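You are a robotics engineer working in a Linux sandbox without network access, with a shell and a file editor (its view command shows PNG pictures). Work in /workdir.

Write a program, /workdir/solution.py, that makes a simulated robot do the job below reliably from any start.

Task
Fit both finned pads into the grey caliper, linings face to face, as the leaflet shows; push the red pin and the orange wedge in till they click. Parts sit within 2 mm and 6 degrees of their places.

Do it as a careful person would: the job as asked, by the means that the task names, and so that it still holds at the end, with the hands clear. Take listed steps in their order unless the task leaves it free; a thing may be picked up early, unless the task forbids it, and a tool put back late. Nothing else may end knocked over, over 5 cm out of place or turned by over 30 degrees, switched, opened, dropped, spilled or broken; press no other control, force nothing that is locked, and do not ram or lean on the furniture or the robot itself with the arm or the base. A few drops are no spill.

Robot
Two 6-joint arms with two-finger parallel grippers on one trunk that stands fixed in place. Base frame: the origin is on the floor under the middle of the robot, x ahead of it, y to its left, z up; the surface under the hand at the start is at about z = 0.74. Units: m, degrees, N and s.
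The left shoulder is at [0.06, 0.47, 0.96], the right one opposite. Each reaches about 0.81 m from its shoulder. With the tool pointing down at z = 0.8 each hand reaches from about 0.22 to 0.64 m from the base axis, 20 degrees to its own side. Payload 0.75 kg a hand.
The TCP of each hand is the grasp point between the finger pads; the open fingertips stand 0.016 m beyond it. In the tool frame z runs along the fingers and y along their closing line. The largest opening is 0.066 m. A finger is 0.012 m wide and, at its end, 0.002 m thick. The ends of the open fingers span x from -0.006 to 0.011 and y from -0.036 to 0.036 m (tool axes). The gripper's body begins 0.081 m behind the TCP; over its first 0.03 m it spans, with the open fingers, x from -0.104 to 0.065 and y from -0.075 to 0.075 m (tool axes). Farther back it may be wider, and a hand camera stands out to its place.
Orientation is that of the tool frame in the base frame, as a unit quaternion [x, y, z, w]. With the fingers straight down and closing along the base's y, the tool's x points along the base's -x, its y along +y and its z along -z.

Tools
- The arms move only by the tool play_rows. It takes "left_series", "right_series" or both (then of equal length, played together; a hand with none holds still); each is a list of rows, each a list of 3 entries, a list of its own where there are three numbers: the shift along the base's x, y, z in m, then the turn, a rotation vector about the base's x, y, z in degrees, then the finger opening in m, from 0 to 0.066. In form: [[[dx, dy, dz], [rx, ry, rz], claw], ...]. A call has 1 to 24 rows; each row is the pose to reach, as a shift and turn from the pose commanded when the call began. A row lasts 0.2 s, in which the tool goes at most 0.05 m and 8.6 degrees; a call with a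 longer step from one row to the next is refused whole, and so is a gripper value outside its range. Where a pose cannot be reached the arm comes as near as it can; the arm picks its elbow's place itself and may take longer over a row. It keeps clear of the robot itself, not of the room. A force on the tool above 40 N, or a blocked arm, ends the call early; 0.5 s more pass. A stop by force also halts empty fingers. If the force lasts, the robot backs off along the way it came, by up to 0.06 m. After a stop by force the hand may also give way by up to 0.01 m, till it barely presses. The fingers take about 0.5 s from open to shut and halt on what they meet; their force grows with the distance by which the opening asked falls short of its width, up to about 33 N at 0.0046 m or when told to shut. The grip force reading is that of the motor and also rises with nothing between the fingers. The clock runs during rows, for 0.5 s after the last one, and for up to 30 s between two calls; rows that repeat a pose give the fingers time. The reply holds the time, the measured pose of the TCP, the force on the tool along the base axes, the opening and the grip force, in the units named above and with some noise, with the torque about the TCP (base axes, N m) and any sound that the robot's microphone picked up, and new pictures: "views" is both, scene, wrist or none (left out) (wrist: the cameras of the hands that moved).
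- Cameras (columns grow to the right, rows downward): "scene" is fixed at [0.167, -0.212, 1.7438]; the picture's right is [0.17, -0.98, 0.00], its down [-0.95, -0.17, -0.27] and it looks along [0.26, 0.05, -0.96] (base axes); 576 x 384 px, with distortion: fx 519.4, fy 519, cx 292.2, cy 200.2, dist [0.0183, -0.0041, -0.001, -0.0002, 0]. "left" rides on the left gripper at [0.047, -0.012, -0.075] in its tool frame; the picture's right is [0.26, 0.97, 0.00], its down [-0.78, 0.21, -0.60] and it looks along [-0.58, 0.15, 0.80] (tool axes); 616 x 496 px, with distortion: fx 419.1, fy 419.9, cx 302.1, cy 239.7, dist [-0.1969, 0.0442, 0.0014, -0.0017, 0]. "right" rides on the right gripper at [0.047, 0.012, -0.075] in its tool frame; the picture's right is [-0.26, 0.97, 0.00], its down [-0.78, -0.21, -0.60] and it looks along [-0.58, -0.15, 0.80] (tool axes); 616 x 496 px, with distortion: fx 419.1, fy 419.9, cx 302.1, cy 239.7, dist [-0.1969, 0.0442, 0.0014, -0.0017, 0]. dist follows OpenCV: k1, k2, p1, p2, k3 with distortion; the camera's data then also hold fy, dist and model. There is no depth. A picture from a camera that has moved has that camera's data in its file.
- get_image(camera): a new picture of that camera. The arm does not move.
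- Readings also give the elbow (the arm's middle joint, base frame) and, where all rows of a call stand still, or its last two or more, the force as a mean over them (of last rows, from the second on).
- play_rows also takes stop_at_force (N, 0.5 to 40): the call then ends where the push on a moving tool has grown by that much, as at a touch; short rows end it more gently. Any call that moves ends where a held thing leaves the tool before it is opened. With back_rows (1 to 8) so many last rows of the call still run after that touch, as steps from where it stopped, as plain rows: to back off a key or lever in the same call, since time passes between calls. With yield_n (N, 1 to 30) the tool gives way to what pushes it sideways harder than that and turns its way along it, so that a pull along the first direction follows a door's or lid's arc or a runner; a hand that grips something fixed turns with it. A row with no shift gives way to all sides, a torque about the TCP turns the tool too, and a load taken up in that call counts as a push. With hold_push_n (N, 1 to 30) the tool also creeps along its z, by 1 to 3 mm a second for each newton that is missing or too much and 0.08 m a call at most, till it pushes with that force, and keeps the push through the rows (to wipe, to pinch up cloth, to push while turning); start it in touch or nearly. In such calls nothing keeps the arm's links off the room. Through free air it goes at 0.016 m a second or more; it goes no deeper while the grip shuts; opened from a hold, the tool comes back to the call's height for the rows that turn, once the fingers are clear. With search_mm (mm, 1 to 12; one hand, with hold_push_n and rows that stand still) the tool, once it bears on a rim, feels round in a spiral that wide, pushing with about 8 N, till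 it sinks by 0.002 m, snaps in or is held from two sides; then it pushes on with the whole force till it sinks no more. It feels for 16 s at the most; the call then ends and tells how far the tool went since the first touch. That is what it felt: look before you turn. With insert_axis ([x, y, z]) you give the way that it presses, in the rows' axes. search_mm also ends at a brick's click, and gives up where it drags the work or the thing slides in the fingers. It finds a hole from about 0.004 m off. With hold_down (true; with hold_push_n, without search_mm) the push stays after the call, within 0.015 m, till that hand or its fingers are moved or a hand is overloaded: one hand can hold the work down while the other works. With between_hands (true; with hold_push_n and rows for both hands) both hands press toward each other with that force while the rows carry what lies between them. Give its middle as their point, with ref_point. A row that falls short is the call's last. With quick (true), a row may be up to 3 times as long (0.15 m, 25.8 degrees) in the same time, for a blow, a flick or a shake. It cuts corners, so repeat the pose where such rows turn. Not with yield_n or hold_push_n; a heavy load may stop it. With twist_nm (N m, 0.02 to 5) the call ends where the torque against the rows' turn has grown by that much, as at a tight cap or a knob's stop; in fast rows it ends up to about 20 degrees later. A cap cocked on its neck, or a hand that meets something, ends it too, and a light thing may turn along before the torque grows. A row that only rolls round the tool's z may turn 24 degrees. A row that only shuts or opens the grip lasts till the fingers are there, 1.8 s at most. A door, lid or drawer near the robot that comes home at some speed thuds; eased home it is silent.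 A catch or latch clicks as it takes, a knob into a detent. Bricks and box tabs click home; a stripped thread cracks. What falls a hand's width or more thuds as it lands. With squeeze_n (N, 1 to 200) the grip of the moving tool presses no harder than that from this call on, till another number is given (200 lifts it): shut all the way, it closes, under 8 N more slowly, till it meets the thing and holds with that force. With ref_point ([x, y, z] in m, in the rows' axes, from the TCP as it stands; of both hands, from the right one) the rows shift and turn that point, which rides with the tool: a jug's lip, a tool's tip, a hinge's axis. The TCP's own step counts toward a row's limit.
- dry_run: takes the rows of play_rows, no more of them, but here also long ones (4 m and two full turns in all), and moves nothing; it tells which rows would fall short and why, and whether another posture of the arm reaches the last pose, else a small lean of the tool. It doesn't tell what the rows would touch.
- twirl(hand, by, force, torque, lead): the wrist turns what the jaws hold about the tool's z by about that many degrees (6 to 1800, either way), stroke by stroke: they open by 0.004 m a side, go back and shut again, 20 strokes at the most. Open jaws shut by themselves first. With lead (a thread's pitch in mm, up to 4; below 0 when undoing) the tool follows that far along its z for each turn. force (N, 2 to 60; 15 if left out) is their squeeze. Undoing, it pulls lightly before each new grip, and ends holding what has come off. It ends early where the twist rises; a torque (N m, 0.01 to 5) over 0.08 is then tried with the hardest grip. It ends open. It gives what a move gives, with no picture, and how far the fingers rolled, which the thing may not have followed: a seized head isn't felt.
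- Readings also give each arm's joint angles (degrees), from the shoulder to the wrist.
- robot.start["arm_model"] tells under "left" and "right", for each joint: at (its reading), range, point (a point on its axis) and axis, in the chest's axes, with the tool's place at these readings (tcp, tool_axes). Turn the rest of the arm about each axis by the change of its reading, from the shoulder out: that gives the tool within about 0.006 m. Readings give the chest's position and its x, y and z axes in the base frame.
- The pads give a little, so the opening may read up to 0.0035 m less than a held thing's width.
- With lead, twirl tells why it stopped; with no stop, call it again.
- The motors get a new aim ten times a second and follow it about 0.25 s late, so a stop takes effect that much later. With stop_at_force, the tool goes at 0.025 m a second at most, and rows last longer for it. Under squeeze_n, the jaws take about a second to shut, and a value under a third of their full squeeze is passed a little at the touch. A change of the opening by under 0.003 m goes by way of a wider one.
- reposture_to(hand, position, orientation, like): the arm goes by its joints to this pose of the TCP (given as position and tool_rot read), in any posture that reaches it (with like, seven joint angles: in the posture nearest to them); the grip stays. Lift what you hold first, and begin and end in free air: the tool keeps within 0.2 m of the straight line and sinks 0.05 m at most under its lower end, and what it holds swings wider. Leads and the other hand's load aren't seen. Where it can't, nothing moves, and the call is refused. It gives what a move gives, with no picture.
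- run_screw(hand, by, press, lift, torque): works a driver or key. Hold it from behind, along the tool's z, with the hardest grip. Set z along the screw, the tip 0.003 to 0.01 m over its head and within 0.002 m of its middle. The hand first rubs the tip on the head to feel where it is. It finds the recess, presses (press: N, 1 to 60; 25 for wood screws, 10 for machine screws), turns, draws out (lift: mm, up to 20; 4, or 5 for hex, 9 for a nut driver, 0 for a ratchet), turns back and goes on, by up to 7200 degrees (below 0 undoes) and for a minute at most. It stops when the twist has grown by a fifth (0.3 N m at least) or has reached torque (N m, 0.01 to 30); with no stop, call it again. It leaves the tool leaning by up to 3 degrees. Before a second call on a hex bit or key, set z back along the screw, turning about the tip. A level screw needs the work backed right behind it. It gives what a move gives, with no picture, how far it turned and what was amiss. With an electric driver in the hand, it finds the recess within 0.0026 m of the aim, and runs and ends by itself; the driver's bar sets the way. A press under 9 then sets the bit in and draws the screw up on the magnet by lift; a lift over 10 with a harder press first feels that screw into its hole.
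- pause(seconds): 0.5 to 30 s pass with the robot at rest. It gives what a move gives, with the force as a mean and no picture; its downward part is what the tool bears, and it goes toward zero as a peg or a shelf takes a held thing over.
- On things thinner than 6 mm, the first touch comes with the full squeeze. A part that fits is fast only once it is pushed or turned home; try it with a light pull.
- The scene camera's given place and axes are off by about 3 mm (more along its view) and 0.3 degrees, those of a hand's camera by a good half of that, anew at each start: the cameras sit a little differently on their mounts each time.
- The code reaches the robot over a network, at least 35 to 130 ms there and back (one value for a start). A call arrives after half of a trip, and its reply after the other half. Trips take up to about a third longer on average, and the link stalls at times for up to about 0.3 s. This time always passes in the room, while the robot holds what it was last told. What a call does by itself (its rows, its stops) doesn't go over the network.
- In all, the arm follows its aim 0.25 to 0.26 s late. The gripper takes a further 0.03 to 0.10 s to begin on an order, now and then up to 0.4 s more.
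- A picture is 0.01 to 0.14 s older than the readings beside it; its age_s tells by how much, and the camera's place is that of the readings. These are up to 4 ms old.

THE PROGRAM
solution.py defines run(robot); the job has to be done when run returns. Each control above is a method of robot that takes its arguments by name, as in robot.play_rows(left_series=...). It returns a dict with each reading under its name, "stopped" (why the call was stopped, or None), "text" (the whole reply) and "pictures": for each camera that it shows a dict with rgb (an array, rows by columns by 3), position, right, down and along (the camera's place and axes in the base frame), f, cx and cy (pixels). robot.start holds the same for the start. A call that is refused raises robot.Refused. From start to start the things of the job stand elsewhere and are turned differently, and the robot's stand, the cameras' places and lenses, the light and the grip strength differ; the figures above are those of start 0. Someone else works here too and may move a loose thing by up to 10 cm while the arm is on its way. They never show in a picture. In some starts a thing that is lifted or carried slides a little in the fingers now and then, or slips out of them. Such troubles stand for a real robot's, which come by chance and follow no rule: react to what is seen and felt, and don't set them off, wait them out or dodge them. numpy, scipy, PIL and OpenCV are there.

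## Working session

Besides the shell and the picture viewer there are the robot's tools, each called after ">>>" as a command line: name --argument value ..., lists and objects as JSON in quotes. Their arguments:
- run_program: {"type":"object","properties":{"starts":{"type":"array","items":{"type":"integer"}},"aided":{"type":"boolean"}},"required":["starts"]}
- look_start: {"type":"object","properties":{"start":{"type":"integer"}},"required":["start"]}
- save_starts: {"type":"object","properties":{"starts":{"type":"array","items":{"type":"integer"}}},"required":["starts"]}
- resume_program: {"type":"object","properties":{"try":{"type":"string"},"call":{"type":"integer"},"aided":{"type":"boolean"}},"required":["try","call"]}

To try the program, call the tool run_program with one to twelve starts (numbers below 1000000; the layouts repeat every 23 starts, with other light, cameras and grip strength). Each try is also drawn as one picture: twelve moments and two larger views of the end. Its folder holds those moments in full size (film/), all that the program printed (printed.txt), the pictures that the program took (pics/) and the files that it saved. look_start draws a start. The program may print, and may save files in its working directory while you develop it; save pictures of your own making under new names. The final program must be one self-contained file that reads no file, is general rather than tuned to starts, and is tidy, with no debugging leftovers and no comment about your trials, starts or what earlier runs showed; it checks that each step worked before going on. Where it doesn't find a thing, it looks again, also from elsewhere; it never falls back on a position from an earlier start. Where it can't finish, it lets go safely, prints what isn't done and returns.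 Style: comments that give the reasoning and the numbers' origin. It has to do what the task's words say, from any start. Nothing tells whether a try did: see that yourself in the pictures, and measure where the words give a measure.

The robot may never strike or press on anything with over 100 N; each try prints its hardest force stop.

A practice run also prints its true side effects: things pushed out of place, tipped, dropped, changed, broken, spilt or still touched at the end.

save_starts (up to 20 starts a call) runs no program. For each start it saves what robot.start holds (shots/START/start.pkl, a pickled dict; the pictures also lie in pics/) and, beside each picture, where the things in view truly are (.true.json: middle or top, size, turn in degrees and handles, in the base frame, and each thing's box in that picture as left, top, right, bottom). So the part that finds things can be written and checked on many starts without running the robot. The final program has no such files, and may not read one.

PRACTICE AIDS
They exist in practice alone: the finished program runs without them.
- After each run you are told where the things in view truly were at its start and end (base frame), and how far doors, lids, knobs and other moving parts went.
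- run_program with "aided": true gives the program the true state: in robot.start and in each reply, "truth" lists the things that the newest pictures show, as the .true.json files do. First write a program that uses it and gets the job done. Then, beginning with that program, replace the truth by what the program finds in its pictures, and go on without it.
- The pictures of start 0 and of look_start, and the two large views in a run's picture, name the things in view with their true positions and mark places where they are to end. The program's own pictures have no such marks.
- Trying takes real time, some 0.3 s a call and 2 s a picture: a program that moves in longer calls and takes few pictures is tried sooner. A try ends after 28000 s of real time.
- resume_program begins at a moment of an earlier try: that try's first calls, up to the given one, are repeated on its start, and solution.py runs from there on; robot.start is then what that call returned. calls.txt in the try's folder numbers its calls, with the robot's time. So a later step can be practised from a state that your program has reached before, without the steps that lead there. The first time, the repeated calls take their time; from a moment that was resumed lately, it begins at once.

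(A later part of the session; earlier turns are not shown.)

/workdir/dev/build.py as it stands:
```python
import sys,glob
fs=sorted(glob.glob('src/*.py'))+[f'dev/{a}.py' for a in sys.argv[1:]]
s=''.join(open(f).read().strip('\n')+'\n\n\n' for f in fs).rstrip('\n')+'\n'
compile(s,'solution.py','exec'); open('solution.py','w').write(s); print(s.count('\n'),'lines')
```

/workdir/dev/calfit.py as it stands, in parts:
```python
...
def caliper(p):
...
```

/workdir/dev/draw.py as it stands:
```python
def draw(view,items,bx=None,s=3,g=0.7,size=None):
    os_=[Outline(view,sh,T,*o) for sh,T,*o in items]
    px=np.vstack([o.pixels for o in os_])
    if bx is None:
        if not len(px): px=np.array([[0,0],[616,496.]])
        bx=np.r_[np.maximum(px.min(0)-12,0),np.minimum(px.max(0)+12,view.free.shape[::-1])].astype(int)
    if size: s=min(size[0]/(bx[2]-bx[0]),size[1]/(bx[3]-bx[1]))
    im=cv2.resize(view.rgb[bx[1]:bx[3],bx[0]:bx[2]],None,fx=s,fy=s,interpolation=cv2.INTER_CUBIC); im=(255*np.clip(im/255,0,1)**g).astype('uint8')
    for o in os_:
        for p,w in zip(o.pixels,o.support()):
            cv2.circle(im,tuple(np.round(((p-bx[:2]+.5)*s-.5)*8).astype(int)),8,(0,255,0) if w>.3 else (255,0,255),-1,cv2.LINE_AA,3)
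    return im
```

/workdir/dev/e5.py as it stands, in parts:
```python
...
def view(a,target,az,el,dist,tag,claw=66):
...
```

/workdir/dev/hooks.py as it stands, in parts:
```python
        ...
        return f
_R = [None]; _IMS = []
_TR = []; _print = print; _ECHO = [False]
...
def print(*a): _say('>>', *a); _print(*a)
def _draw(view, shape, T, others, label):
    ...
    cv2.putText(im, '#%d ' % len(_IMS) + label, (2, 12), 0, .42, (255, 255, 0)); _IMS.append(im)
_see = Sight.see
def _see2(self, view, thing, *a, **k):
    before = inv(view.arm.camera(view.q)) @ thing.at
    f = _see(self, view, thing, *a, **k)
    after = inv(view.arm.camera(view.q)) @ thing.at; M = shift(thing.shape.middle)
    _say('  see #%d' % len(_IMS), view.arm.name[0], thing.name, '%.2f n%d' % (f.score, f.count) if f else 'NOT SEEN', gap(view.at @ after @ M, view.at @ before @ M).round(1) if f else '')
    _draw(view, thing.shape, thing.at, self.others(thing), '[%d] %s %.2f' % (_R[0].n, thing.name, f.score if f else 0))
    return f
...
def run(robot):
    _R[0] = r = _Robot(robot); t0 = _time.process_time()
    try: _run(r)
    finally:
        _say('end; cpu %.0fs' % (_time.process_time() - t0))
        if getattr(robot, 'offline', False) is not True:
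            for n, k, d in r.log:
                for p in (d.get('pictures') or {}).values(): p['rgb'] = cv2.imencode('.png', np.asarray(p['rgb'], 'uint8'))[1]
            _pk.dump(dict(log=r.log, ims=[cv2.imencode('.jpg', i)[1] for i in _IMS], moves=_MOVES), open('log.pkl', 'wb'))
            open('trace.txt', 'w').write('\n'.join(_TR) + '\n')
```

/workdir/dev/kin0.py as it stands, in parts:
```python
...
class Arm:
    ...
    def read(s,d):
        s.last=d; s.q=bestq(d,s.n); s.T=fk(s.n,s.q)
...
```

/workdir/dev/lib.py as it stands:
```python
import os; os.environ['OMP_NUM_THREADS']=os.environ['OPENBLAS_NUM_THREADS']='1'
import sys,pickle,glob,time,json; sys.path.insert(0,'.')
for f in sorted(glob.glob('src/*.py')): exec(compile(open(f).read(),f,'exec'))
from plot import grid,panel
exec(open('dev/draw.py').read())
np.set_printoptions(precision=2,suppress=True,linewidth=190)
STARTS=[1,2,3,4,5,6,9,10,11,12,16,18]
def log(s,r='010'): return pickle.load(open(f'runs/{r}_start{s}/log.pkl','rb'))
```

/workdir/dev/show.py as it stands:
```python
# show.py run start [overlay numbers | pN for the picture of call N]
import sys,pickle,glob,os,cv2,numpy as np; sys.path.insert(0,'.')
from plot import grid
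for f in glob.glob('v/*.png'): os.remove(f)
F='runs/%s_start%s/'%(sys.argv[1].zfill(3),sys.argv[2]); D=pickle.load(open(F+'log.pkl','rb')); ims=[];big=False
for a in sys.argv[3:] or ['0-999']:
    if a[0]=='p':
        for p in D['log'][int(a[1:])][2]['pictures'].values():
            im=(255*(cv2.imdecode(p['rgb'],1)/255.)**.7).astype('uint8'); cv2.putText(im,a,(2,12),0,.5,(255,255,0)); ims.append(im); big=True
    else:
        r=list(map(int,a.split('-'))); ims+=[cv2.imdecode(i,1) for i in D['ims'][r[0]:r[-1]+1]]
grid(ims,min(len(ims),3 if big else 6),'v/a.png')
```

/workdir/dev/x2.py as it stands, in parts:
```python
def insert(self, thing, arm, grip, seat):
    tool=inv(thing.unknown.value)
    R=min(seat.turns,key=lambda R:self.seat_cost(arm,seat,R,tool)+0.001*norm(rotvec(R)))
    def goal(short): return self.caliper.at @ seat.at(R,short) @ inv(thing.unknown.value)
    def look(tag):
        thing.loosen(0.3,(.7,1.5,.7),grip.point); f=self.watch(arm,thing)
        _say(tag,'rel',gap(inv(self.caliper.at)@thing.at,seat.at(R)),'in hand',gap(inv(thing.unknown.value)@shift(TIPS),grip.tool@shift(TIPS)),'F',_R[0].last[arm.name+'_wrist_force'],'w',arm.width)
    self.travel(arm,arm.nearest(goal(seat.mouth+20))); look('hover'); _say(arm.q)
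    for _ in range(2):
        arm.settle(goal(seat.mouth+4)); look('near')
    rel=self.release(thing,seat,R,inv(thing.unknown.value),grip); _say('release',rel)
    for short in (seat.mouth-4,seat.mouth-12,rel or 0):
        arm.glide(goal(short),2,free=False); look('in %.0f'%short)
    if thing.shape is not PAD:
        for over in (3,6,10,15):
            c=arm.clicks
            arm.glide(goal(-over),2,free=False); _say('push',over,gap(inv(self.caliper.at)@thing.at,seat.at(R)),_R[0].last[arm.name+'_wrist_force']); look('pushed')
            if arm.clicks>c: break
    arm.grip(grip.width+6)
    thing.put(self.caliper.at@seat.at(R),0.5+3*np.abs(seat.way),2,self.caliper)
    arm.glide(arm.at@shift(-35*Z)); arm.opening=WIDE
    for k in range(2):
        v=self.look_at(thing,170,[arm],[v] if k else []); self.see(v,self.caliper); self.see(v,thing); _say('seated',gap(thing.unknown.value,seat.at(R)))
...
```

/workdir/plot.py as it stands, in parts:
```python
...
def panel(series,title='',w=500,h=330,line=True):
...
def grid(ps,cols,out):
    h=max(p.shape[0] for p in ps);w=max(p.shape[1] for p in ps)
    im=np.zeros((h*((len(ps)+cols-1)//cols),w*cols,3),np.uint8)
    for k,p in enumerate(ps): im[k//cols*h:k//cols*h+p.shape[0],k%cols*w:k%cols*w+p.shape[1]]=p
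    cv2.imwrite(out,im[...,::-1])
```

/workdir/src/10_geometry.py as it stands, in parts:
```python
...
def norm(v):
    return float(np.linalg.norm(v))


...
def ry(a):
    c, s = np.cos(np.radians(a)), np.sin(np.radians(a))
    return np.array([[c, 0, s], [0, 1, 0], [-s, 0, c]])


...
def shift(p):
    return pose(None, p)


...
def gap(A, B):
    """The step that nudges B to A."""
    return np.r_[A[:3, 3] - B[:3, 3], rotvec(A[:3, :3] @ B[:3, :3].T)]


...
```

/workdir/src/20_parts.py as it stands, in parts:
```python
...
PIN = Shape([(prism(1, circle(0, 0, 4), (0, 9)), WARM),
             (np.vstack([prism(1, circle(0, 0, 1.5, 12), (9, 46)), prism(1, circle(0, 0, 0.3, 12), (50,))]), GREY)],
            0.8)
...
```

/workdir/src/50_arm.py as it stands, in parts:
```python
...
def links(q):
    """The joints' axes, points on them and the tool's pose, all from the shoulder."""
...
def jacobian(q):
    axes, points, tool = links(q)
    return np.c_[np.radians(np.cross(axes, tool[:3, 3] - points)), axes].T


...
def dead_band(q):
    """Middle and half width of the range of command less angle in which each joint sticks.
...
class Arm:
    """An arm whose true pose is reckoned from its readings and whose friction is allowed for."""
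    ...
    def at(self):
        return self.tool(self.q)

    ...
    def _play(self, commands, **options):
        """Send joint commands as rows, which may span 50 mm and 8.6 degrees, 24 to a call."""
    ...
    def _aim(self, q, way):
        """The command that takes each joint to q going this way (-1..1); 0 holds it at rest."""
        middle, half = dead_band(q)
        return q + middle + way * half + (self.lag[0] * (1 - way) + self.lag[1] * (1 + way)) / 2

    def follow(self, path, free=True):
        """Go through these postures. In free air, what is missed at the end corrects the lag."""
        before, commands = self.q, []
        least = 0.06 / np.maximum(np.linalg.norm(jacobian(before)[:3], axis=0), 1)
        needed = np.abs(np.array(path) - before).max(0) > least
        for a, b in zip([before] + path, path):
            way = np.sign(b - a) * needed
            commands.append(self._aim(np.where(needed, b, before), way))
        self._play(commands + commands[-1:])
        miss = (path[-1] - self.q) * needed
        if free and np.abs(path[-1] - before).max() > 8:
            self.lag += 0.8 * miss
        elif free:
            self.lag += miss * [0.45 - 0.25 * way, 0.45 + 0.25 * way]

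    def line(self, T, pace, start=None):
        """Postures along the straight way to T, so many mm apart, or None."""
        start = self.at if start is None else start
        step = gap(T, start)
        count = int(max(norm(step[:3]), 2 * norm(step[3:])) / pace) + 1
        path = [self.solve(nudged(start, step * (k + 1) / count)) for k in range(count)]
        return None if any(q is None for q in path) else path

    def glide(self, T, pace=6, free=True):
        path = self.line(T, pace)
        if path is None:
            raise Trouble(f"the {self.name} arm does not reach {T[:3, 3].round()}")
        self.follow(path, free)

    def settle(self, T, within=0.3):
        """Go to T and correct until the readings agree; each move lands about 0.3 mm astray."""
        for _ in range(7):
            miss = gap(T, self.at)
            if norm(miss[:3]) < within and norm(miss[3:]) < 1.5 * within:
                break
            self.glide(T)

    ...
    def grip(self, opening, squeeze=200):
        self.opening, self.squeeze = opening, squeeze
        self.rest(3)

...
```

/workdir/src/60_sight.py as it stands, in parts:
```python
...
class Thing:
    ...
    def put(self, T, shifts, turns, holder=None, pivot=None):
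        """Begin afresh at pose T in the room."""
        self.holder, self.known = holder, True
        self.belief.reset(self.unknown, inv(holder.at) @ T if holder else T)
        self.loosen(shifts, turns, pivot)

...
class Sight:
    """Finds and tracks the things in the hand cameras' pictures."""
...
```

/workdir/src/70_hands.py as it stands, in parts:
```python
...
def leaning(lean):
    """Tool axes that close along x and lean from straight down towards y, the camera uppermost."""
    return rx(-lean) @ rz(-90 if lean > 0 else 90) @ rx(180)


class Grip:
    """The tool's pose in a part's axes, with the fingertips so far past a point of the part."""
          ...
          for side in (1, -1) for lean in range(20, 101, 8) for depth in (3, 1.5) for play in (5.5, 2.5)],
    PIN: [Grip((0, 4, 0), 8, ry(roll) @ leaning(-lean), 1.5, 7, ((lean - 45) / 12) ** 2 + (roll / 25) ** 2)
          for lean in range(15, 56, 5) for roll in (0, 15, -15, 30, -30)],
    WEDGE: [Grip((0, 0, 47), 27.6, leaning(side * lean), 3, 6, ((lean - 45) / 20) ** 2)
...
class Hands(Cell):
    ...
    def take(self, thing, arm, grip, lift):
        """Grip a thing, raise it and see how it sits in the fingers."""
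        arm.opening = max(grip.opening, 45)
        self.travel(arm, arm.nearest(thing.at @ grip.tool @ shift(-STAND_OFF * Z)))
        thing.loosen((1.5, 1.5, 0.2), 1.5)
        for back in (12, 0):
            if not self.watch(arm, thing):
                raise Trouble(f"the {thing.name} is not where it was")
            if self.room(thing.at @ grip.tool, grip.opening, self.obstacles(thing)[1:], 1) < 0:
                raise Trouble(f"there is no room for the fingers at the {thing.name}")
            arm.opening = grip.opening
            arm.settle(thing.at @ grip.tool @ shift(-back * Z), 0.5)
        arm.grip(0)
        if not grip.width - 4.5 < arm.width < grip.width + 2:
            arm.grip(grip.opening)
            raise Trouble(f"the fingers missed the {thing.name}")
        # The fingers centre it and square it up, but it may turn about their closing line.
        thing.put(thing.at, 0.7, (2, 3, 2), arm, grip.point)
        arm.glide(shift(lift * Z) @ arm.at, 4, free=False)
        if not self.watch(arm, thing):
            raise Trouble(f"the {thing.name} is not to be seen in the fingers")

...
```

View /workdir/v/a.png

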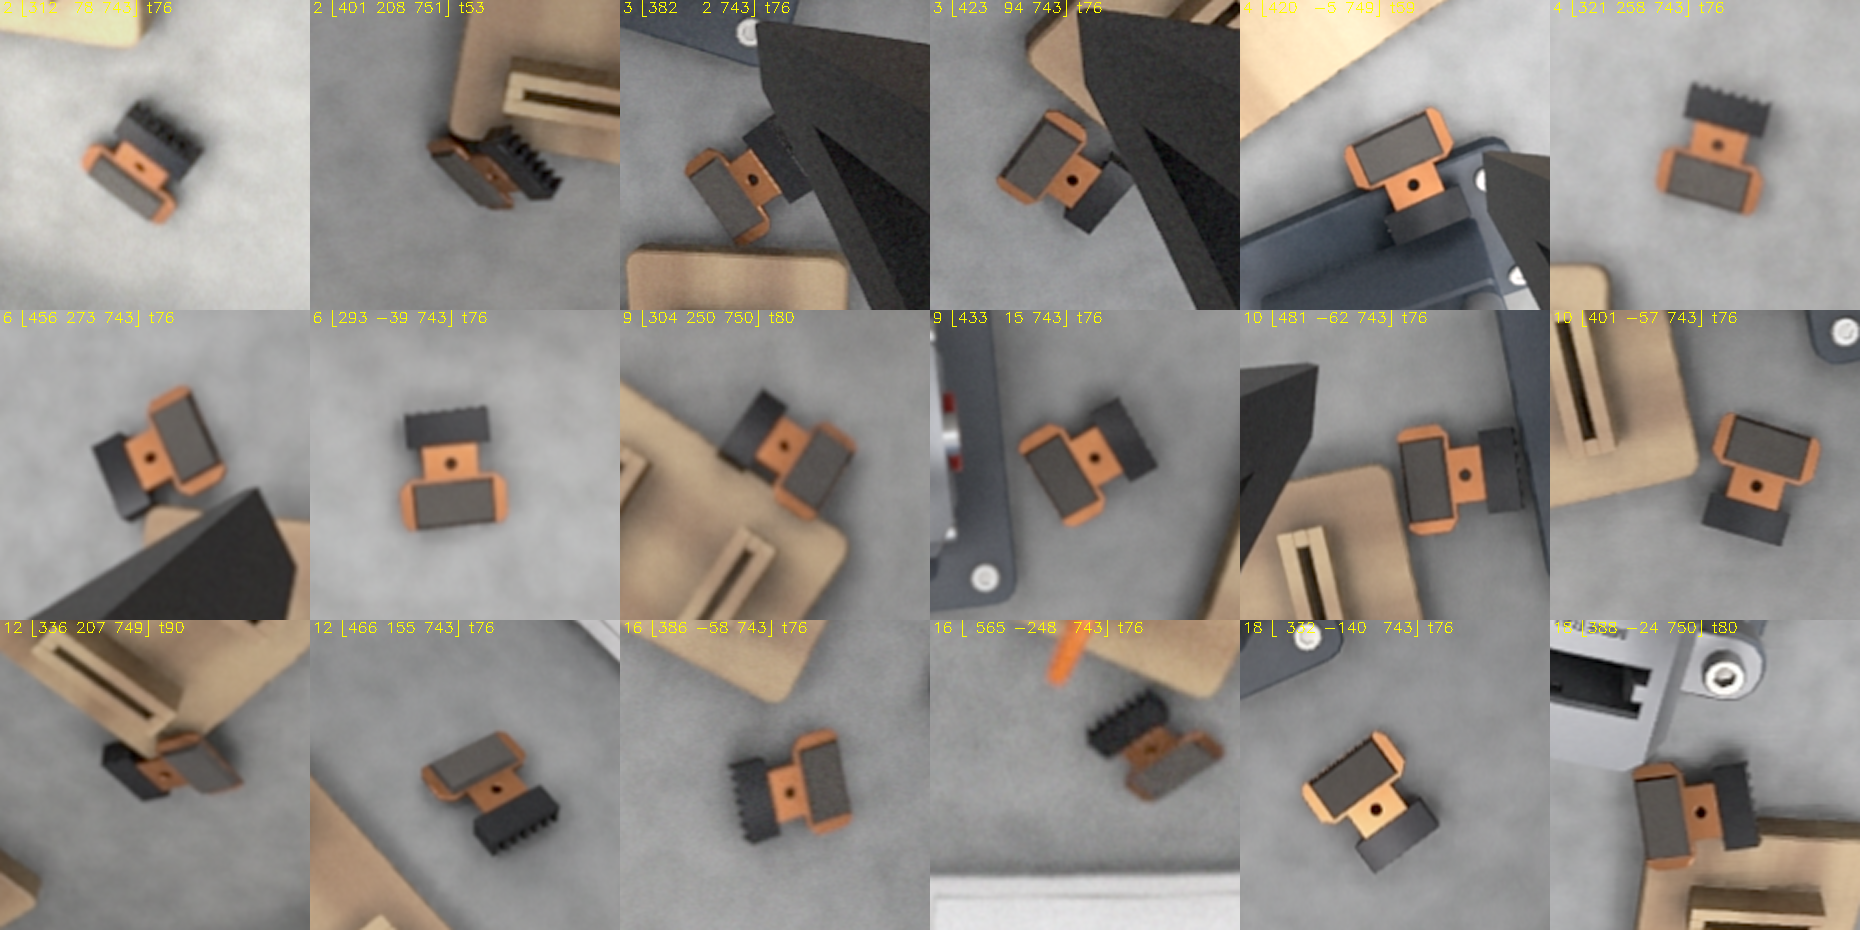

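```bash
cd /workdir && python3 - <<'E'
s=open('src/70_hands.py').read()
s=s.replace("""    PIN: [Grip((0, 4, 0), 8, ry(roll) @ leaning(-lean), 1.5, 7, ((lean - 45) / 12) ** 2 + (roll / 25) ** 2)
          for lean in range(15, 56, 5) for roll in (0, 15, -15, 30, -30)],""","""    PIN: [Grip((0, 4, 0), 8, ry(roll) @ leaning(-lean), depth, 7,
               ((lean - 45) / 15) ** 2 + (roll / 25) ** 2 + (1.5 - depth) / 3)
          for lean in range(5, 56, 10) for roll in (0, 15, -15, 30, -30) for depth in (1.5, -0.7)],""")
open('src/70_hands.py','w').write(s)
E
time python3 dev/plan1.py
```

```text
 0 [500. -70.] l60(5.4) | FAIL no hand can take the | r35(1.6) | r45(0.0) | 3s
 1 [450.  80.] l60(0.8) | r60(1.2) | r35(1.6) | r50(0.1) | 2s
 2 [450. -20.] l60(0.8) | l52(0.3)>r52(0.2) | r38(2.1) | r45(0.1) | 4s
 3 [450. -70.] FAIL no hand can take the | FAIL no hand can take the | r35(1.8) | r45(0.0) | 6s
 4 [450.  30.] l68(1.4) | FAIL no hand can take the | r38(2.2) | r35(0.2) | 3s
 5 [450. -70.] l60(0.8) | l100(2.9)>r52(0.2) | r35(1.6) | r30(0.6) | 4s
 6 [450.  80.] l52(0.8) | FAIL no hand can take the | r35(1.6) | FAIL no hand can take the | 4s
 7 [450. -70.] l52(0.8) | l60(0.2)>r52(0.2) | r45(0.9) | r45(0.0) | 4s
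 8 [450.  30.] l52(0.8) | r68(2.3) | r35(2.0) | r45(0.0) | 2s
 9 [450.  80.] r60(3.6)>l52(0.8) | FAIL no hand can take the | r38(2.1) | r45(0.5) | 5s
10 [ 500. -120.] FAIL no hand can take the | r52(0.4) | r45(0.9) | r45(0.0) | 3s
11 [500.  80.] l52(0.8) | r60(1.4) | r35(1.6) | FAIL no hand can take the | 2s
12 [450. -20.] l60(0.9) | FAIL no hand can take the | r35(1.6) | r45(0.0) | 3s
13 [500.  80.] l76(2.9) | l76(3.5)>r68(0.9) | r38(2.6) | FAIL no hand can take the | 3s
14 [450. -20.] l60(0.8) | l76(0.7)>r52(0.2) | r35(1.6) | r30(0.6) | 3s
15 [450. -20.] r52(0.8)>l52(0.8) | r100(2.5)>r52(0.2) | r35(1.6) | r40(0.1) | 6s
16 [ 500. -120.] FAIL no hand can take the | r76(4.7)>r52(0.2) | r35(1.6) | r45(0.0) | 3s
17 [450.  80.] l52(2.7) | r84(1.7) | r35(1.6) | r50(0.1) | 2s
18 [ 450. -120.] r60(1.2)>l60(1.2) | FAIL no hand can take the | r35(1.6) | r45(0.0) | 5s
19 [450.  80.] l68(1.3) | FAIL no hand can take the | r38(2.1) | r50(0.1) | 2s
20 [ 450. -120.] l60(1.2) | r52(0.2) | r29(4.0) | r30(0.6) | 2s
21 [450.  80.] l52(0.8) | r52(0.3) | r38(2.5) | l30(6.1) | 2s
22 [500. 130.] l60(1.1) | FAIL no hand can take the | r38(3.0) | l30(0.8) | 2s
real	0m39.377s
user	1m17.161s
sys	0m0.151s
```

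```bash
cd /workdir && cat > dev/kp.py <<'E'
from lib import *
for f in glob.glob('v/*.png'): os.remove(f)
A=[];B=[];W=[]
for r in sys.argv[1:]:
    D=pickle.load(open(f'runs/{r}/log.pkl','rb'))
    for m in D['moves']:
        d=D['log'][m['n']][2]; a=m['arm']
        if d['stopped']: continue
        ax,pts,tool=links(m['q']); F=np.array(d[a+'_wrist_force']); M=np.array(d[a+'_torque'])
        tau=np.cross(ax,(tool[:3,3]-pts)/1000)@F+ax@M
        A.append(m['cmd']-m['q']); B.append(tau); W.append(np.r_[a=='left'])
A,B,W=np.array(A),np.array(B),np.array(W)[:,0]
grid([panel([(A[W==k,j],B[W==k,j]) for k in (0,1)],'j%d'%j,line=False) for j in range(6)],3,'v/a.png')
for j in range(6): print(j,np.polyfit(A[:,j],B[:,j],1),np.corrcoef(A[:,j],B[:,j])[0,1])
E
python3 dev/kp.py 013_start1
```

```text
0 [-2.9   0.09] -0.3279797729130452
1 [-1.46 -1.43] -0.6247852247034013
2 [-4.65 -1.63] -0.7227986021130646
3 [-0.25  0.02] -0.16424486072427893
4 [1.1  0.11] 0.12860620315166593
5 [-0.05 -0.01] -0.2570703467013227
```

View /workdir/v/a.png

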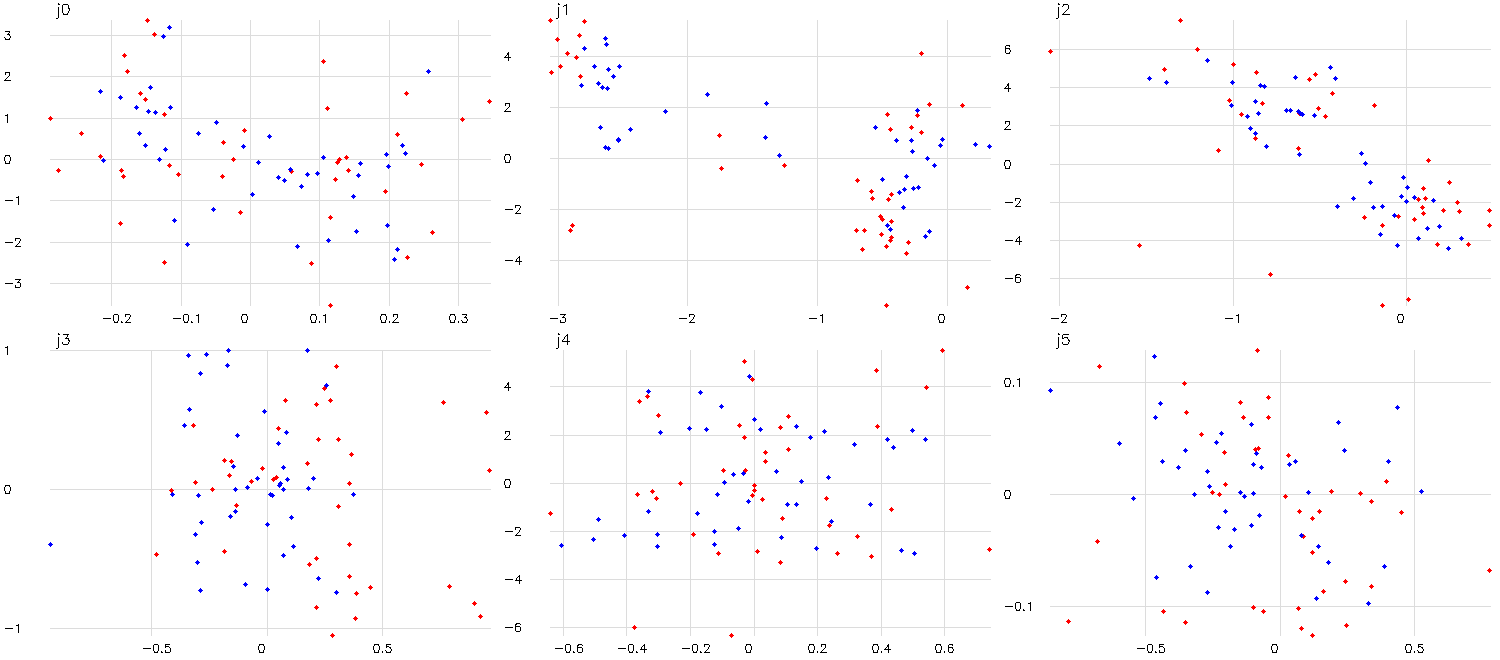

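```bash
cd /workdir && python3 - <<'E'
s=open('src/50_arm.py').read()
a=s.index("    def follow(self, path, free=True):"); b=s.index("    def line(self, T")
s=s[:a]+'''    def follow(self, path, free=True):
        """Go through these postures. In free air, what is missed at the end corrects the lag."""
        before = self.q
        least = 0.1 / np.maximum(np.linalg.norm(jacobian(before)[:3], axis=0), 1)
        needed = np.abs(np.array(path) - before).max(0) > least
        path = [np.where(needed, q, before) for q in path]
        ways = np.sign(np.diff([before] + path, axis=0))
        # Crossing the dead bands first makes the joints set off together.
        taut = ways[0] * np.maximum(1 - 0.25 / dead_band(before)[1], 0)
        self._play([self._aim(before, taut)] * 2 + [self._aim(*step) for step in zip(path + path[-1:], [*ways, ways[-1]])])
        miss = (path[-1] - self.q) * needed
        if free and np.abs(path[-1] - before).max() > 8:
            self.lag += 0.6 * np.clip(miss, -0.5, 0.5)
        elif free:
            self.lag += np.clip(miss, -0.5, 0.5) * [0.25 - 0.15 * ways[-1], 0.25 + 0.15 * ways[-1]]

'''+s[b:]
s=s.replace('''    def settle(self, T, within=0.3):
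        """Go to T and correct until the readings agree; each move lands about 0.3 mm astray."""
        for _ in range(7):
            miss = gap(T, self.at)
            if norm(miss[:3]) < within and norm(miss[3:]) < 1.5 * within:
                break
            self.glide(T)''','''    def settle(self, T, within=0.8):
        """Go to T and correct until the readings agree; each move lands about 0.5 mm astray."""
        for _ in range(7):
            miss = gap(T, self.at)
            if norm(miss[:3] / within) < 1 and norm(miss[3:]) < 1:
                break
            self.glide(T, np.clip(norm(miss[:3]) / 2.5, 0.1, 6))''')
open('src/50_arm.py','w').write(s)
s=open('dev/hooks.py').read()
s=s.replace("    _draw(view, thing.shape, thing.at","    _SEES.append(dict(n=view.n, arm=view.arm.name, thing=self.things.index(thing), cam=view.at, tool=view.arm.tool(view.q), width=view.width, at=thing.at, score=f.score if f else 0, held=thing.holder is view.arm, all=[t.at if t.known else None for t in self.things]))\n    _draw(view, thing.shape, thing.at")
s=s.replace("_see = Sight.see","""_SEES = []
_picture = Arm.picture
def _picture2(self):
    v = _picture(self); v.n = _R[0].n; return v
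Arm.picture = _picture2
_see = Sight.see""")
s=s.replace("moves=_MOVES)","moves=_MOVES, sees=_SEES, extra=_EXTRA)").replace("_R = [None];","_R = [None]; _EXTRA = {};")
open('dev/hooks.py','w').write(s)
s=open('dev/x2.py').read()
s=s.replace("arm.settle(goal(seat.mouth+4)); look('near')","arm.settle(goal(seat.mouth+4),0.7+np.abs(seat.way)); look('near')")
s=s.replace("_R[0].last[arm.name+'_wrist_force']); look('pushed')","_R[0].last[arm.name+'_wrist_force'],arm.command-arm._aim(arm.q,0)); look('pushed')")
s=s.replace("thing.put(self.caliper.at@seat.at(R),0.5+3*np.abs(seat.way),2,self.caliper)","thing.put(self.caliper.at@seat.at(R),0.3+2*np.abs(seat.way),1,self.caliper)")
open('dev/x2.py','w').write(s)
s=open('src/70_hands.py').read()
s=s.replace("arm.settle(thing.at @ grip.tool @ shift(-back * Z), 0.5)","arm.settle(thing.at @ grip.tool @ shift(-back * Z), 0.9 + back / 8)")
open('src/70_hands.py','w').write(s)
E
python3 dev/build.py x2 hooks
```

```text
1430 lines
```

>>> run_program --starts '[1]'

```text
start 1: the program ran to its end; ended at 414 s after 194 calls; force stops 0; side effects: none; picture: runs/015_start1/film.png
truly, at the start (base frame, m): finned pad middle [0.497, 0.204, 0.743], turned 157.0 degrees; finned pad middle [0.359, 0.049, 0.743], turned 180.0 degrees; pad pin middle [0.293, -0.063, 0.766], turned 22.0 degrees; transport wedge middle [0.363, -0.058, 0.779], turned -82.0 degrees; pad board middle [0.313, 0.12, 0.752], turned -120.0 degrees; pin board middle [0.328, -0.062, 0.754], turned -82.0 degrees; chain box middle [0.325, -0.23, 0.754], turned -2.0 degrees; address label middle [0.49, -0.29, 0.815], turned -90.0 degrees; cleat box middle [0.31, -0.31, 0.753], turned 3.0 degrees; label feeder middle [0.516, -0.29, 0.777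], turned -90.0 degrees; sealant bottle middle [0.285, -0.385, 0.777], turned -90.0 degrees; rim tape roll middle [0.37, -0.385, 0.753], turned -90.0 degrees; brake leaflet middle [0.662, 0.183, 0.873], turned -91.0 degrees; bar end stopper middle [0.35, 0.442, 0.768], turned -90.0 degrees
truly, at the end (base frame, m): finned pad middle [0.45, 0.073, 0.834], turned -90.0 degrees; finned pad middle [0.416, 0.168, 0.743], turned -118.0 degrees; pad pin middle [0.493, 0.011, 0.743], turned -125.0 degrees; transport wedge middle [0.45, 0.08, 0.847], turned -90.0 degrees; sealant bottle middle [0.285, -0.385, 0.777], turned -90.0 degrees; cleat box middle [0.31, -0.31, 0.753], turned 3.0 degrees; rim tape roll middle [0.37, -0.385, 0.753], turned -90.0 degrees; address label middle [0.49, -0.29, 0.815], turned -90.0 degrees; chain box middle [0.325, -0.23, 0.754], turned -2.0 degrees; label feeder middle [0.516, -0.29, 0.777], turned -90.0 degrees; shipping carton left bottom flap middle [0.328, -0.535, 0.748], turned to 0.0 degrees (shut 90.0, open 0.0); pad board middle [0.313, 0.12, 0.752], turned -120.0 degrees; shipping carton left wall middle [0.415, -0.535, 0.748], turned to 2.0 degrees (shut 90.0, open 0.0); right grip rest middle [0.35, 0.56, 0.756], turned -90.0 degrees; shipping carton front bottom flap middle [0.324, -0.565, 0.742], turned to 0.0 degrees (shut 90.0, open 0.0); flanged grip middle [0.35, 0.597, 0.772], turned -3.0 degrees
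truly, parts that move: shipping carton left bottom flap turns from 90 (shut) to 0 (open) degrees: 0 at the start, 0 to 0 on the way, 0 at the end; shipping carton left wall turns from 90 (shut) to 0 (open) degrees: 2 at the start, 2 to 2 on the way, 2 at the end; shipping carton front bottom flap turns from 90 (shut) to 0 (open) degrees: 0 at the start, 0 to 0 on the way, 0 at the end
```

```bash
cd /workdir; grep -v "see #.*caliper\|see #.*board" runs/015_start1/trace.txt | cut -c1-190 | sed -n '9,$p'
```

```text
[34 107s]   see #11 l pad 0.59 n306 [ 1.4 -0.3 -1.3 -2.  -1.3  0. ]
[34 107s] rest [-0.01 -0.    0.87  0.    0.    0.  ] 77.51490884486324
[34 107s] plan first pad left 59.99999999999999 False 0.8277777777777778
[36 112s]   see #12 l pad 0.45 n314 [-0.1  0.2 -1.2  1.4  1.9  0.3]
[38 115s]   see #13 l pad 0.47 n309 [ 0.4 -0.3 -0.2  0.  -0.  -0. ]
[47 131s]   see #14 l pad 0.54 n249 [ 0.6 -0.5  0.3  0.5 -0.5 -0.5]
[47 131s] taken 26.700000000000003 [ 0.04  0.59 -0.37  0.04  0.2   0.8 ]
[50 139s]   see #16 l pad 0.59 n249 [-0.  -0.  -0.1  0.   0.   0.1]
[50 139s] hover rel [-3.04  0.59 46.66  0.11  0.01  0.12] in hand [ 0.07  0.61 -0.26  0.01  0.19  0.69] F [3.9, -2.8, -3.1] w 26.700000000000003
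[50 139s] [-27.75  31.55  96.71 -81.48  52.14 -65.51]
[53 143s]   see #18 l pad 0.58 n250 [ 0.   0.  -0.1  0.4 -0.1  0.1]
[53 143s] near rel [ 0.56 -0.16 30.38  0.42  0.03  0.15] in hand [ 0.07  0.63 -0.16 -0.34  0.28  0.59] F [-4.9, 0.7, -1.6] w 26.700000000000003
[58 151s]   see #20 l pad 0.58 n249 [-0.  -0.  -0.  -0.  -0.  -0.1]
[58 151s] near rel [ 0.87 -0.16 30.63  0.04 -0.42 -0.02] in hand [ 0.07  0.66 -0.12 -0.31  0.28  0.65] F [0.9, -1.1, -2.4] w 26.700000000000003
[58 151s] release 8
[60 155s]   see #22 l pad 0.56 n248 [-0.  -0.  -0.  -0.1  0.  -0.1]
[60 155s] in 22 rel [-0.57 -0.27 23.49 -0.38  0.2  -0.07] in hand [ 0.08  0.68 -0.11 -0.23  0.24  0.75] F [-4.7, 0.8, -0.3] w 26.700000000000003
[62 158s]   see #23 l pad 0.60 n239 [ 0.  -0.  -0.  -0.1  0.  -0. ]
[62 158s] in 14 rel [-0.64 -0.62 14.29 -0.39  0.06 -0.24] in hand [ 0.08  0.69 -0.08 -0.17  0.23  0.79] F [2.6, -1.6, -1.0] w 26.700000000000003
[64 161s]   see #24 l pad 0.54 n240 [-0.   0.4  0.2  3.3  0.   0.2]
[64 161s] in 8 rel [-0.31  0.92  9.16  2.98  0.06  0.19] in hand [ 0.09  0.95 -0.05 -3.46  0.25  0.61] F [-3.3, -0.1, -2.5] w 26.700000000000003
[68 168s]   see #26 l pad 0.40 n228 [-0.3  1.9  0.1  2.1 -0.2 -0.1]
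[68 168s] seated [-0.24  2.45  0.26  2.13 -0.2  -0.11]
[70 174s]   see #28 l pad 0.47 n158 [-0.1 -1.2 -2.6  0.  -0.3 -0.4]
[70 174s] seated [-0.13  1.7  -2.43  2.09 -0.53 -0.46]
[73 182s]   see #32 r pad 0.48 n323 [-1.  -2.  -1.6  0.4  4.  -0.8]
[73 182s] rest [-0.28 -0.14  1.01  0.    0.    0.  ] 76.6842172465016
[73 182s] plan second pad right 59.99999999999999 False 1.1110481699160584
[75 186s]   see #35 r pad 0.40 n315 [-0.1  0.5 -1.3 -1.1  1.3 -0.2]
[77 190s]   see #37 r pad 0.42 n308 [ 0.4 -0.1 -0.2 -0.   0.1 -0. ]
[82 199s]   see #38 r pad 0.52 n239 [ 0.2  0.2 -0.4 -0.3 -0.1 -0.3]
[82 199s] taken 26.700000000000003 [-0.17  0.24  0.69 -0.08  0.53 -0.35]
[84 206s]   see #40 r pad 0.58 n238 [ 0.   0.1 -0.   0.1 -0.1 -0.1]
[84 206s] hover rel [-1.32 -0.95 42.11 -0.32  0.16 -0.14] in hand [-0.16  0.3   0.7   0.06  0.43 -0.29] F [-5.3, -4.2, -1.9] w 26.700000000000003
[84 206s] [44.49 47.19 67.53 70.59 38.78 89.42]
[91 218s]   see #42 r pad 0.53 n242 [ 0.  -0.2 -0.  -1.  -0.2 -0.4]
[91 218s] near rel [-0.35 -0.43 30.54 -1.03  0.09 -0.56] in hand [-0.15  0.35  0.8  -0.89  0.19  0.11] F [-1.6, -2.1, -2.7] w 26.700000000000003
[94 223s]   see #44 r pad 0.53 n241 [-0.   0.1 -0.   0.1  0.   0. ]
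[94 223s] near rel [-0.25  0.59 30.49  0.14  0.27  0.09] in hand [-0.16  0.39  0.84 -0.77  0.19  0.09] F [-5.8, -4.6, -2.8] w 26.700000000000003
[94 223s] release 8
[96 226s]   see #46 r pad 0.60 n246 [ 0.  -0.1 -0.1 -1.1 -0.1 -0.2]
[96 226s] in 22 rel [ 0.18  0.49 24.79 -0.84 -0.08 -0.35] in hand [-0.17  0.49  0.98 -1.84  0.04  0.27] F [-10.7, -9.4, -1.1] w 26.700000000000003
[98 230s]   see #48 r pad 0.55 n237 [-0.   0.2 -0.   1.3  0.2  0.3]
[98 230s] in 14 rel [ 1.43  3.61 25.34  2.41 -0.01  0.06] in hand [-0.19  0.44  0.92 -0.55  0.25 -0.05] F [-5.1, -3.8, -1.0] w 26.700000000000003
[100 234s]   see #50 r pad 0.58 n237 [-0.  -0.   0.   0.   0.2  0.1]
[100 234s] in 8 rel [ 2.85  5.14 25.41  1.98 -0.17 -0.23] in hand [-0.19  0.41  0.88 -0.5   0.41 -0.17] F [6.3, 6.8, -2.1] w 26.700000000000003
[101 236s] !! ['heard: thud']
[104 242s]   see #52 r pad NOT SEEN 
[104 242s] seated [ 0.  0.  0. -0. -0.  0.]
[106 245s]   see #54 r pad NOT SEEN 
[106 245s] seated [ 0.  0.  0. -0. -0.  0.]
[108 251s]   see #56 r pin 0.44 n131 [-1.6 -1.1 -0.4 -1.5  0.   1.4]
[108 251s] plan pin right 34.999999999999986 False 1.6425770596361722
[110 255s]   see #58 r pin 0.48 n114 [ 0.4  0.7 -0.4 -0.8  0.2 -2. ]
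[112 258s]   see #60 r pin 0.45 n118 [ 0.1 -0.1 -0.3 -1.  -0.2  0.3]
[117 266s]   see #62 r pin 0.69 n112 [-0.6  1.5  3.6  6.7  0.4  0.2]
[117 266s] taken 6.4 [ 0.31 -0.17 -0.63 -6.37  0.16  0.31]
[119 270s]   see #63 r pin 0.47 n112 [ 0.6 -0.1 -0.6 -1.1  1.7  0.2]
[119 270s] hover rel [ -0.06 -63.45   0.29  -1.29   1.53   0.2 ] in hand [-0.29 -0.12 -0.31 -5.38 -1.48 -0.19] F [10.2, 9.4, -0.3] w 6.4
[119 270s] [ 45.77  37.44  80.74  20.    33.93 120.82]
[124 279s]   see #65 r pin 0.39 n116 [ 0.1  0.  -1.5 -1.8 -3.6 -0.3]
[124 279s] near rel [  0.84 -44.72  -0.14  -1.9   -3.8   -0.22] in hand [-0.05 -0.2   0.56 -3.57  2.11 -0.13] F [-7.2, -8.6, -1.7] w 6.4
[129 291s]   see #67 r pin 0.53 n118 [ 0.1  0.1 -1.5 -1.7  2.9 -0.1]
[129 291s] near rel [ -0.81 -45.31  -1.21  -1.73   3.02   0.04] in hand [-0.09 -0.38  1.45 -1.89 -0.78 -0.48] F [0.5, 0.0, 0.2] w 6.4
[129 291s] release 0
[131 294s]   see #69 r pin 0.50 n110 [-0.   0.1 -1.5 -1.3 -3.5 -0.4]
[131 294s] in 37 rel [ -0.05 -38.1   -0.96  -1.49  -3.37  -0.62] in hand [ 0.51 -0.57  2.43 -0.57  2.72 -0.26] F [-4.3, -5.4, -2.4] w 6.7
[133 298s]   see #71 r pin 0.60 n90 [-0.1  0.2 -1.1 -0.6  3.   0. ]
[133 298s] in 29 rel [ -1.19 -29.56  -2.63  -1.12   3.1   -0.03] in hand [ 0.52 -0.81  3.28  0.   -0.27 -0.42] F [5.1, 3.8, -0.4] w 6.7
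[135 303s]   see #74 r pin NOT SEEN 
[135 303s] in 0 rel [ 0.65  0.01 -0.63 -0.06  0.1  -0.26] in hand [ 0.52 -0.81  3.28  0.   -0.27 -0.42] F [2.5, 2.2, -0.8] w 6.4
[136 305s] push 3 [ 1.24  1.87  0.    0.08  0.14 -0.15] [-14.4, -17.6, 3.0] [ 0.35  1.24 -0.49 -0.2   0.12  0.23]
[137 306s]   see #77 r pin NOT SEEN 
[137 306s] pushed rel [ 1.25  2.13  0.55  0.12  0.23 -0.11] in hand [ 0.52 -0.81  3.28  0.   -0.27 -0.42] F [3.2, 3.7, -0.9] w 6.4
[138 308s] push 6 [ 2.61  3.39  0.75 -0.14  0.01 -0.49] [-14.8, -20.4, 3.2] [ 0.41  1.4  -0.55  0.48  0.11 -0.46]
[139 308s]   see #79 r pin 0.39 n31 [-2.1 -2.3  1.6  4.7 -1.   3.6]
[139 308s] pushed rel [ 2.21  1.11  0.63  4.58 -0.97  3.16] in hand [ 1.44  1.7   3.08 -5.36  0.71 -2.97] F [-2.4, -3.2, -1.6] w 6.4
[140 311s] push 10 [ 5.22  5.92  2.85 -0.12 -0.34 -0.33] [-16.6, -23.9, 4.2] [ 0.66  1.59 -0.52  0.41  0.02  0.11]
[141 312s]   see #81 r pin 0.44 n47 [-0.7 -0.5  0.9  2.2 -1.1  3.2]
[141 312s] pushed rel [ 6.01  5.39  3.13  2.12 -1.4   2.82] in hand [ 1.11  2.26  2.92 -8.23  1.87 -5.6 ] F [0.6, 0.4, -0.8] w 6.4
[142 315s] push 15 [ 8.62  9.28  3.39  0.05 -0.19 -0.68] [-16.3, -27.1, 4.1] [ 1.04  1.5  -0.25  0.11 -0.11  0.24]
[143 316s]   see #83 r pin NOT SEEN 
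[143 316s] pushed rel [ 8.91  8.96  4.58 -0.1  -0.15 -0.63] in hand [ 1.11  2.26  2.92 -8.23  1.87 -5.6 ] F [-10.1, -12.8, -0.1] w 6.4
[147 323s]   see #85 r pin NOT SEEN 
[147 323s] seated [ 0. -0.  0.  0. -0. -0.]
[149 327s]   see #87 r pin NOT SEEN 
[149 327s] seated [ 0. -0.  0.  0. -0. -0.]
[152 337s]   see #90 l wedge 0.48 n109 [ 0.1 -1.5  0.8 -0.2 -0.   0.3]
[152 337s] plan wedge left 39.99999999999999 False 0.0625
[154 340s]   see #92 l wedge 0.43 n163 [ 0.3 -0.   0.1  2.2  0.5 -0.2]
[157 345s]   see #94 l wedge 0.36 n140 [-0.   0.3  0.5  0.1 -0.1  0. ]
[162 354s]   see #96 l wedge 0.41 n107 [ 0.8  0.7  0.3  2.1 -2.  -0. ]
[162 354s] taken 26.700000000000003 [-0.16  0.22 -0.91 -1.94  1.95 -0.37]
[164 358s]   see #98 l wedge 0.46 n108 [-0.8 -0.8  0.3 -2.   0.7 -0.6]
[164 358s] hover rel [-3.53 -1.82 53.81 -1.93  1.12 -0.72] in hand [ 0.44  0.45 -1.27  0.03  1.2   0.22] F [-6.1, 2.3, -2.4] w 26.700000000000003
[164 358s] [-30.74  28.45  85.33 -48.42  55.82 -99.13]
[172 372s]   see #99 l wedge 0.46 n108 [-0.2 -0.1  0.2 -0.3  0.  -0. ]
[172 372s] near rel [-0.06 -0.1  39.66 -0.3  -0.02  0.19] in hand [ 0.61  0.49 -1.44  0.33  1.19  0.25] F [-4.6, 0.7, -2.5] w 26.700000000000003
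[173 373s]   see #100 l wedge 0.46 n108 [-0.   0.   0.1 -0.  -0.1  0. ]
[173 373s] near rel [-0.06 -0.19 39.99 -0.33 -0.09  0.2 ] in hand [ 0.67  0.47 -1.57  0.35  1.25  0.24] F [-3.1, 0.7, -1.5] w 26.700000000000003
[173 373s] release 0
[175 376s]   see #101 l wedge 0.46 n108 [-0.2 -0.   0.1 -0.1  0.2 -0. ]
[175 376s] in 32 rel [-1.45  0.95 30.1   0.04  0.47 -0.2 ] in hand [ 0.77  0.47 -1.62  0.4   1.    0.29] F [-8.3, 3.7, -3.3] w 26.700000000000003
[177 379s]   see #103 l wedge 0.46 n80 [ 0.3  0.4 -0.1  0.8 -0.3  0.1]
[177 379s] in 24 rel [-0.99  2.61 22.11  1.07  0.19  0.21] in hand [ 0.57  0.33 -1.55 -0.37  1.33  0.19] F [-7.2, 3.3, -2.4] w 26.700000000000003
[178 382s] !! ['heard: snap']
[179 383s]   see #104 l wedge 0.53 n68 [ 0.3  3.8  1.1  7.6 -0.1  0.2]
[179 383s] in 0 rel [ 0.1   7.29  1.28  7.55 -0.2  -0.07] in hand [ 0.3  -1.51 -2.08 -7.98  1.44 -0.07] F [-5.5, 2.8, -2.7] w 26.700000000000003
[180 386s] push 3 [ 0.05  0.59  0.58 -0.07 -0.16 -0.27] [-2.2, 3.9, 8.9] [-0.03  1.58  0.49 -0.65 -0.23  0.48]
[181 387s]   see #105 l wedge 0.42 n67 [-0.1 -0.1  0.3  1.   0.1  0.3]
[181 387s] pushed rel [-0.21  1.14  0.75  0.91 -0.05 -0.06] in hand [ 0.33 -1.14 -2.32 -8.97  1.35 -0.41] F [-3.0, 0.5, -2.9] w 26.700000000000003
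[182 389s] push 6 [ 0.93 -0.28  0.4  -0.18 -0.39 -0.03] [-4.2, 3.1, 11.5] [ 0.06  1.89  0.49 -0.65 -0.31  0.73]
[183 390s]   see #106 l wedge 0.45 n67 [-0.1  0.1  0.   0.7  0.2  0.3]
[183 390s] pushed rel [ 0.49  0.23  0.53  0.38 -0.15  0.15] in hand [ 0.32 -1.04 -2.31 -9.63  1.16 -0.78] F [-2.3, -0.9, -0.8] w 26.700000000000003
[184 393s] push 10 [ 0.66 -0.61  0.55 -0.57 -0.32 -0.12] [-5.5, 7.1, 15.6] [-0.05  2.28  0.47 -0.52 -0.75  0.83]
[185 394s]   see #107 l wedge 0.45 n68 [-0.1  0.2 -0.   0.7  0.2  0.4]
[185 394s] pushed rel [ 0.24  0.03  0.52 -0.01 -0.14  0.25] in hand [  0.37  -1.06  -2.25 -10.3    1.04  -1.19] F [2.0, -1.3, -0.5] w 26.700000000000003
[186 397s] push 15 [ 0.83 -1.42  0.27 -1.11 -0.37 -0.45] [-18.8, 17.4, 18.3] [-0.19  2.58 -0.25 -0.38 -1.41  0.72]
[187 398s]   see #108 l wedge 0.45 n69 [-0.3  0.2 -0.1  0.5  0.3  0.7]
[187 398s] pushed rel [-0.06 -0.8   0.26 -0.64 -0.02  0.05] in hand [  0.52  -1.16  -2.12 -10.83   0.76  -1.91] F [-3.6, 3.4, -1.0] w 26.700000000000003
[191 405s]   see #110 l wedge 0.64 n108 [-0.3  0.2  1.   0.5 -2.4  0.2]
[191 405s] seated [ 0.93  0.45  0.97  0.49 -2.41  0.18]
[193 411s]   see #112 l wedge 0.65 n112 [ 0.   0.   0.1  0.   0.1 -0.1]
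[193 411s] seated [ 0.88  0.5   1.07  0.53 -2.32  0.08]
[194 414s] end; cpu 92s
```

```bash
cd /workdir && python3 dev/show.py 15 1 p94 p96 p117 p129 p133 p135
```

```text
(no output)
```

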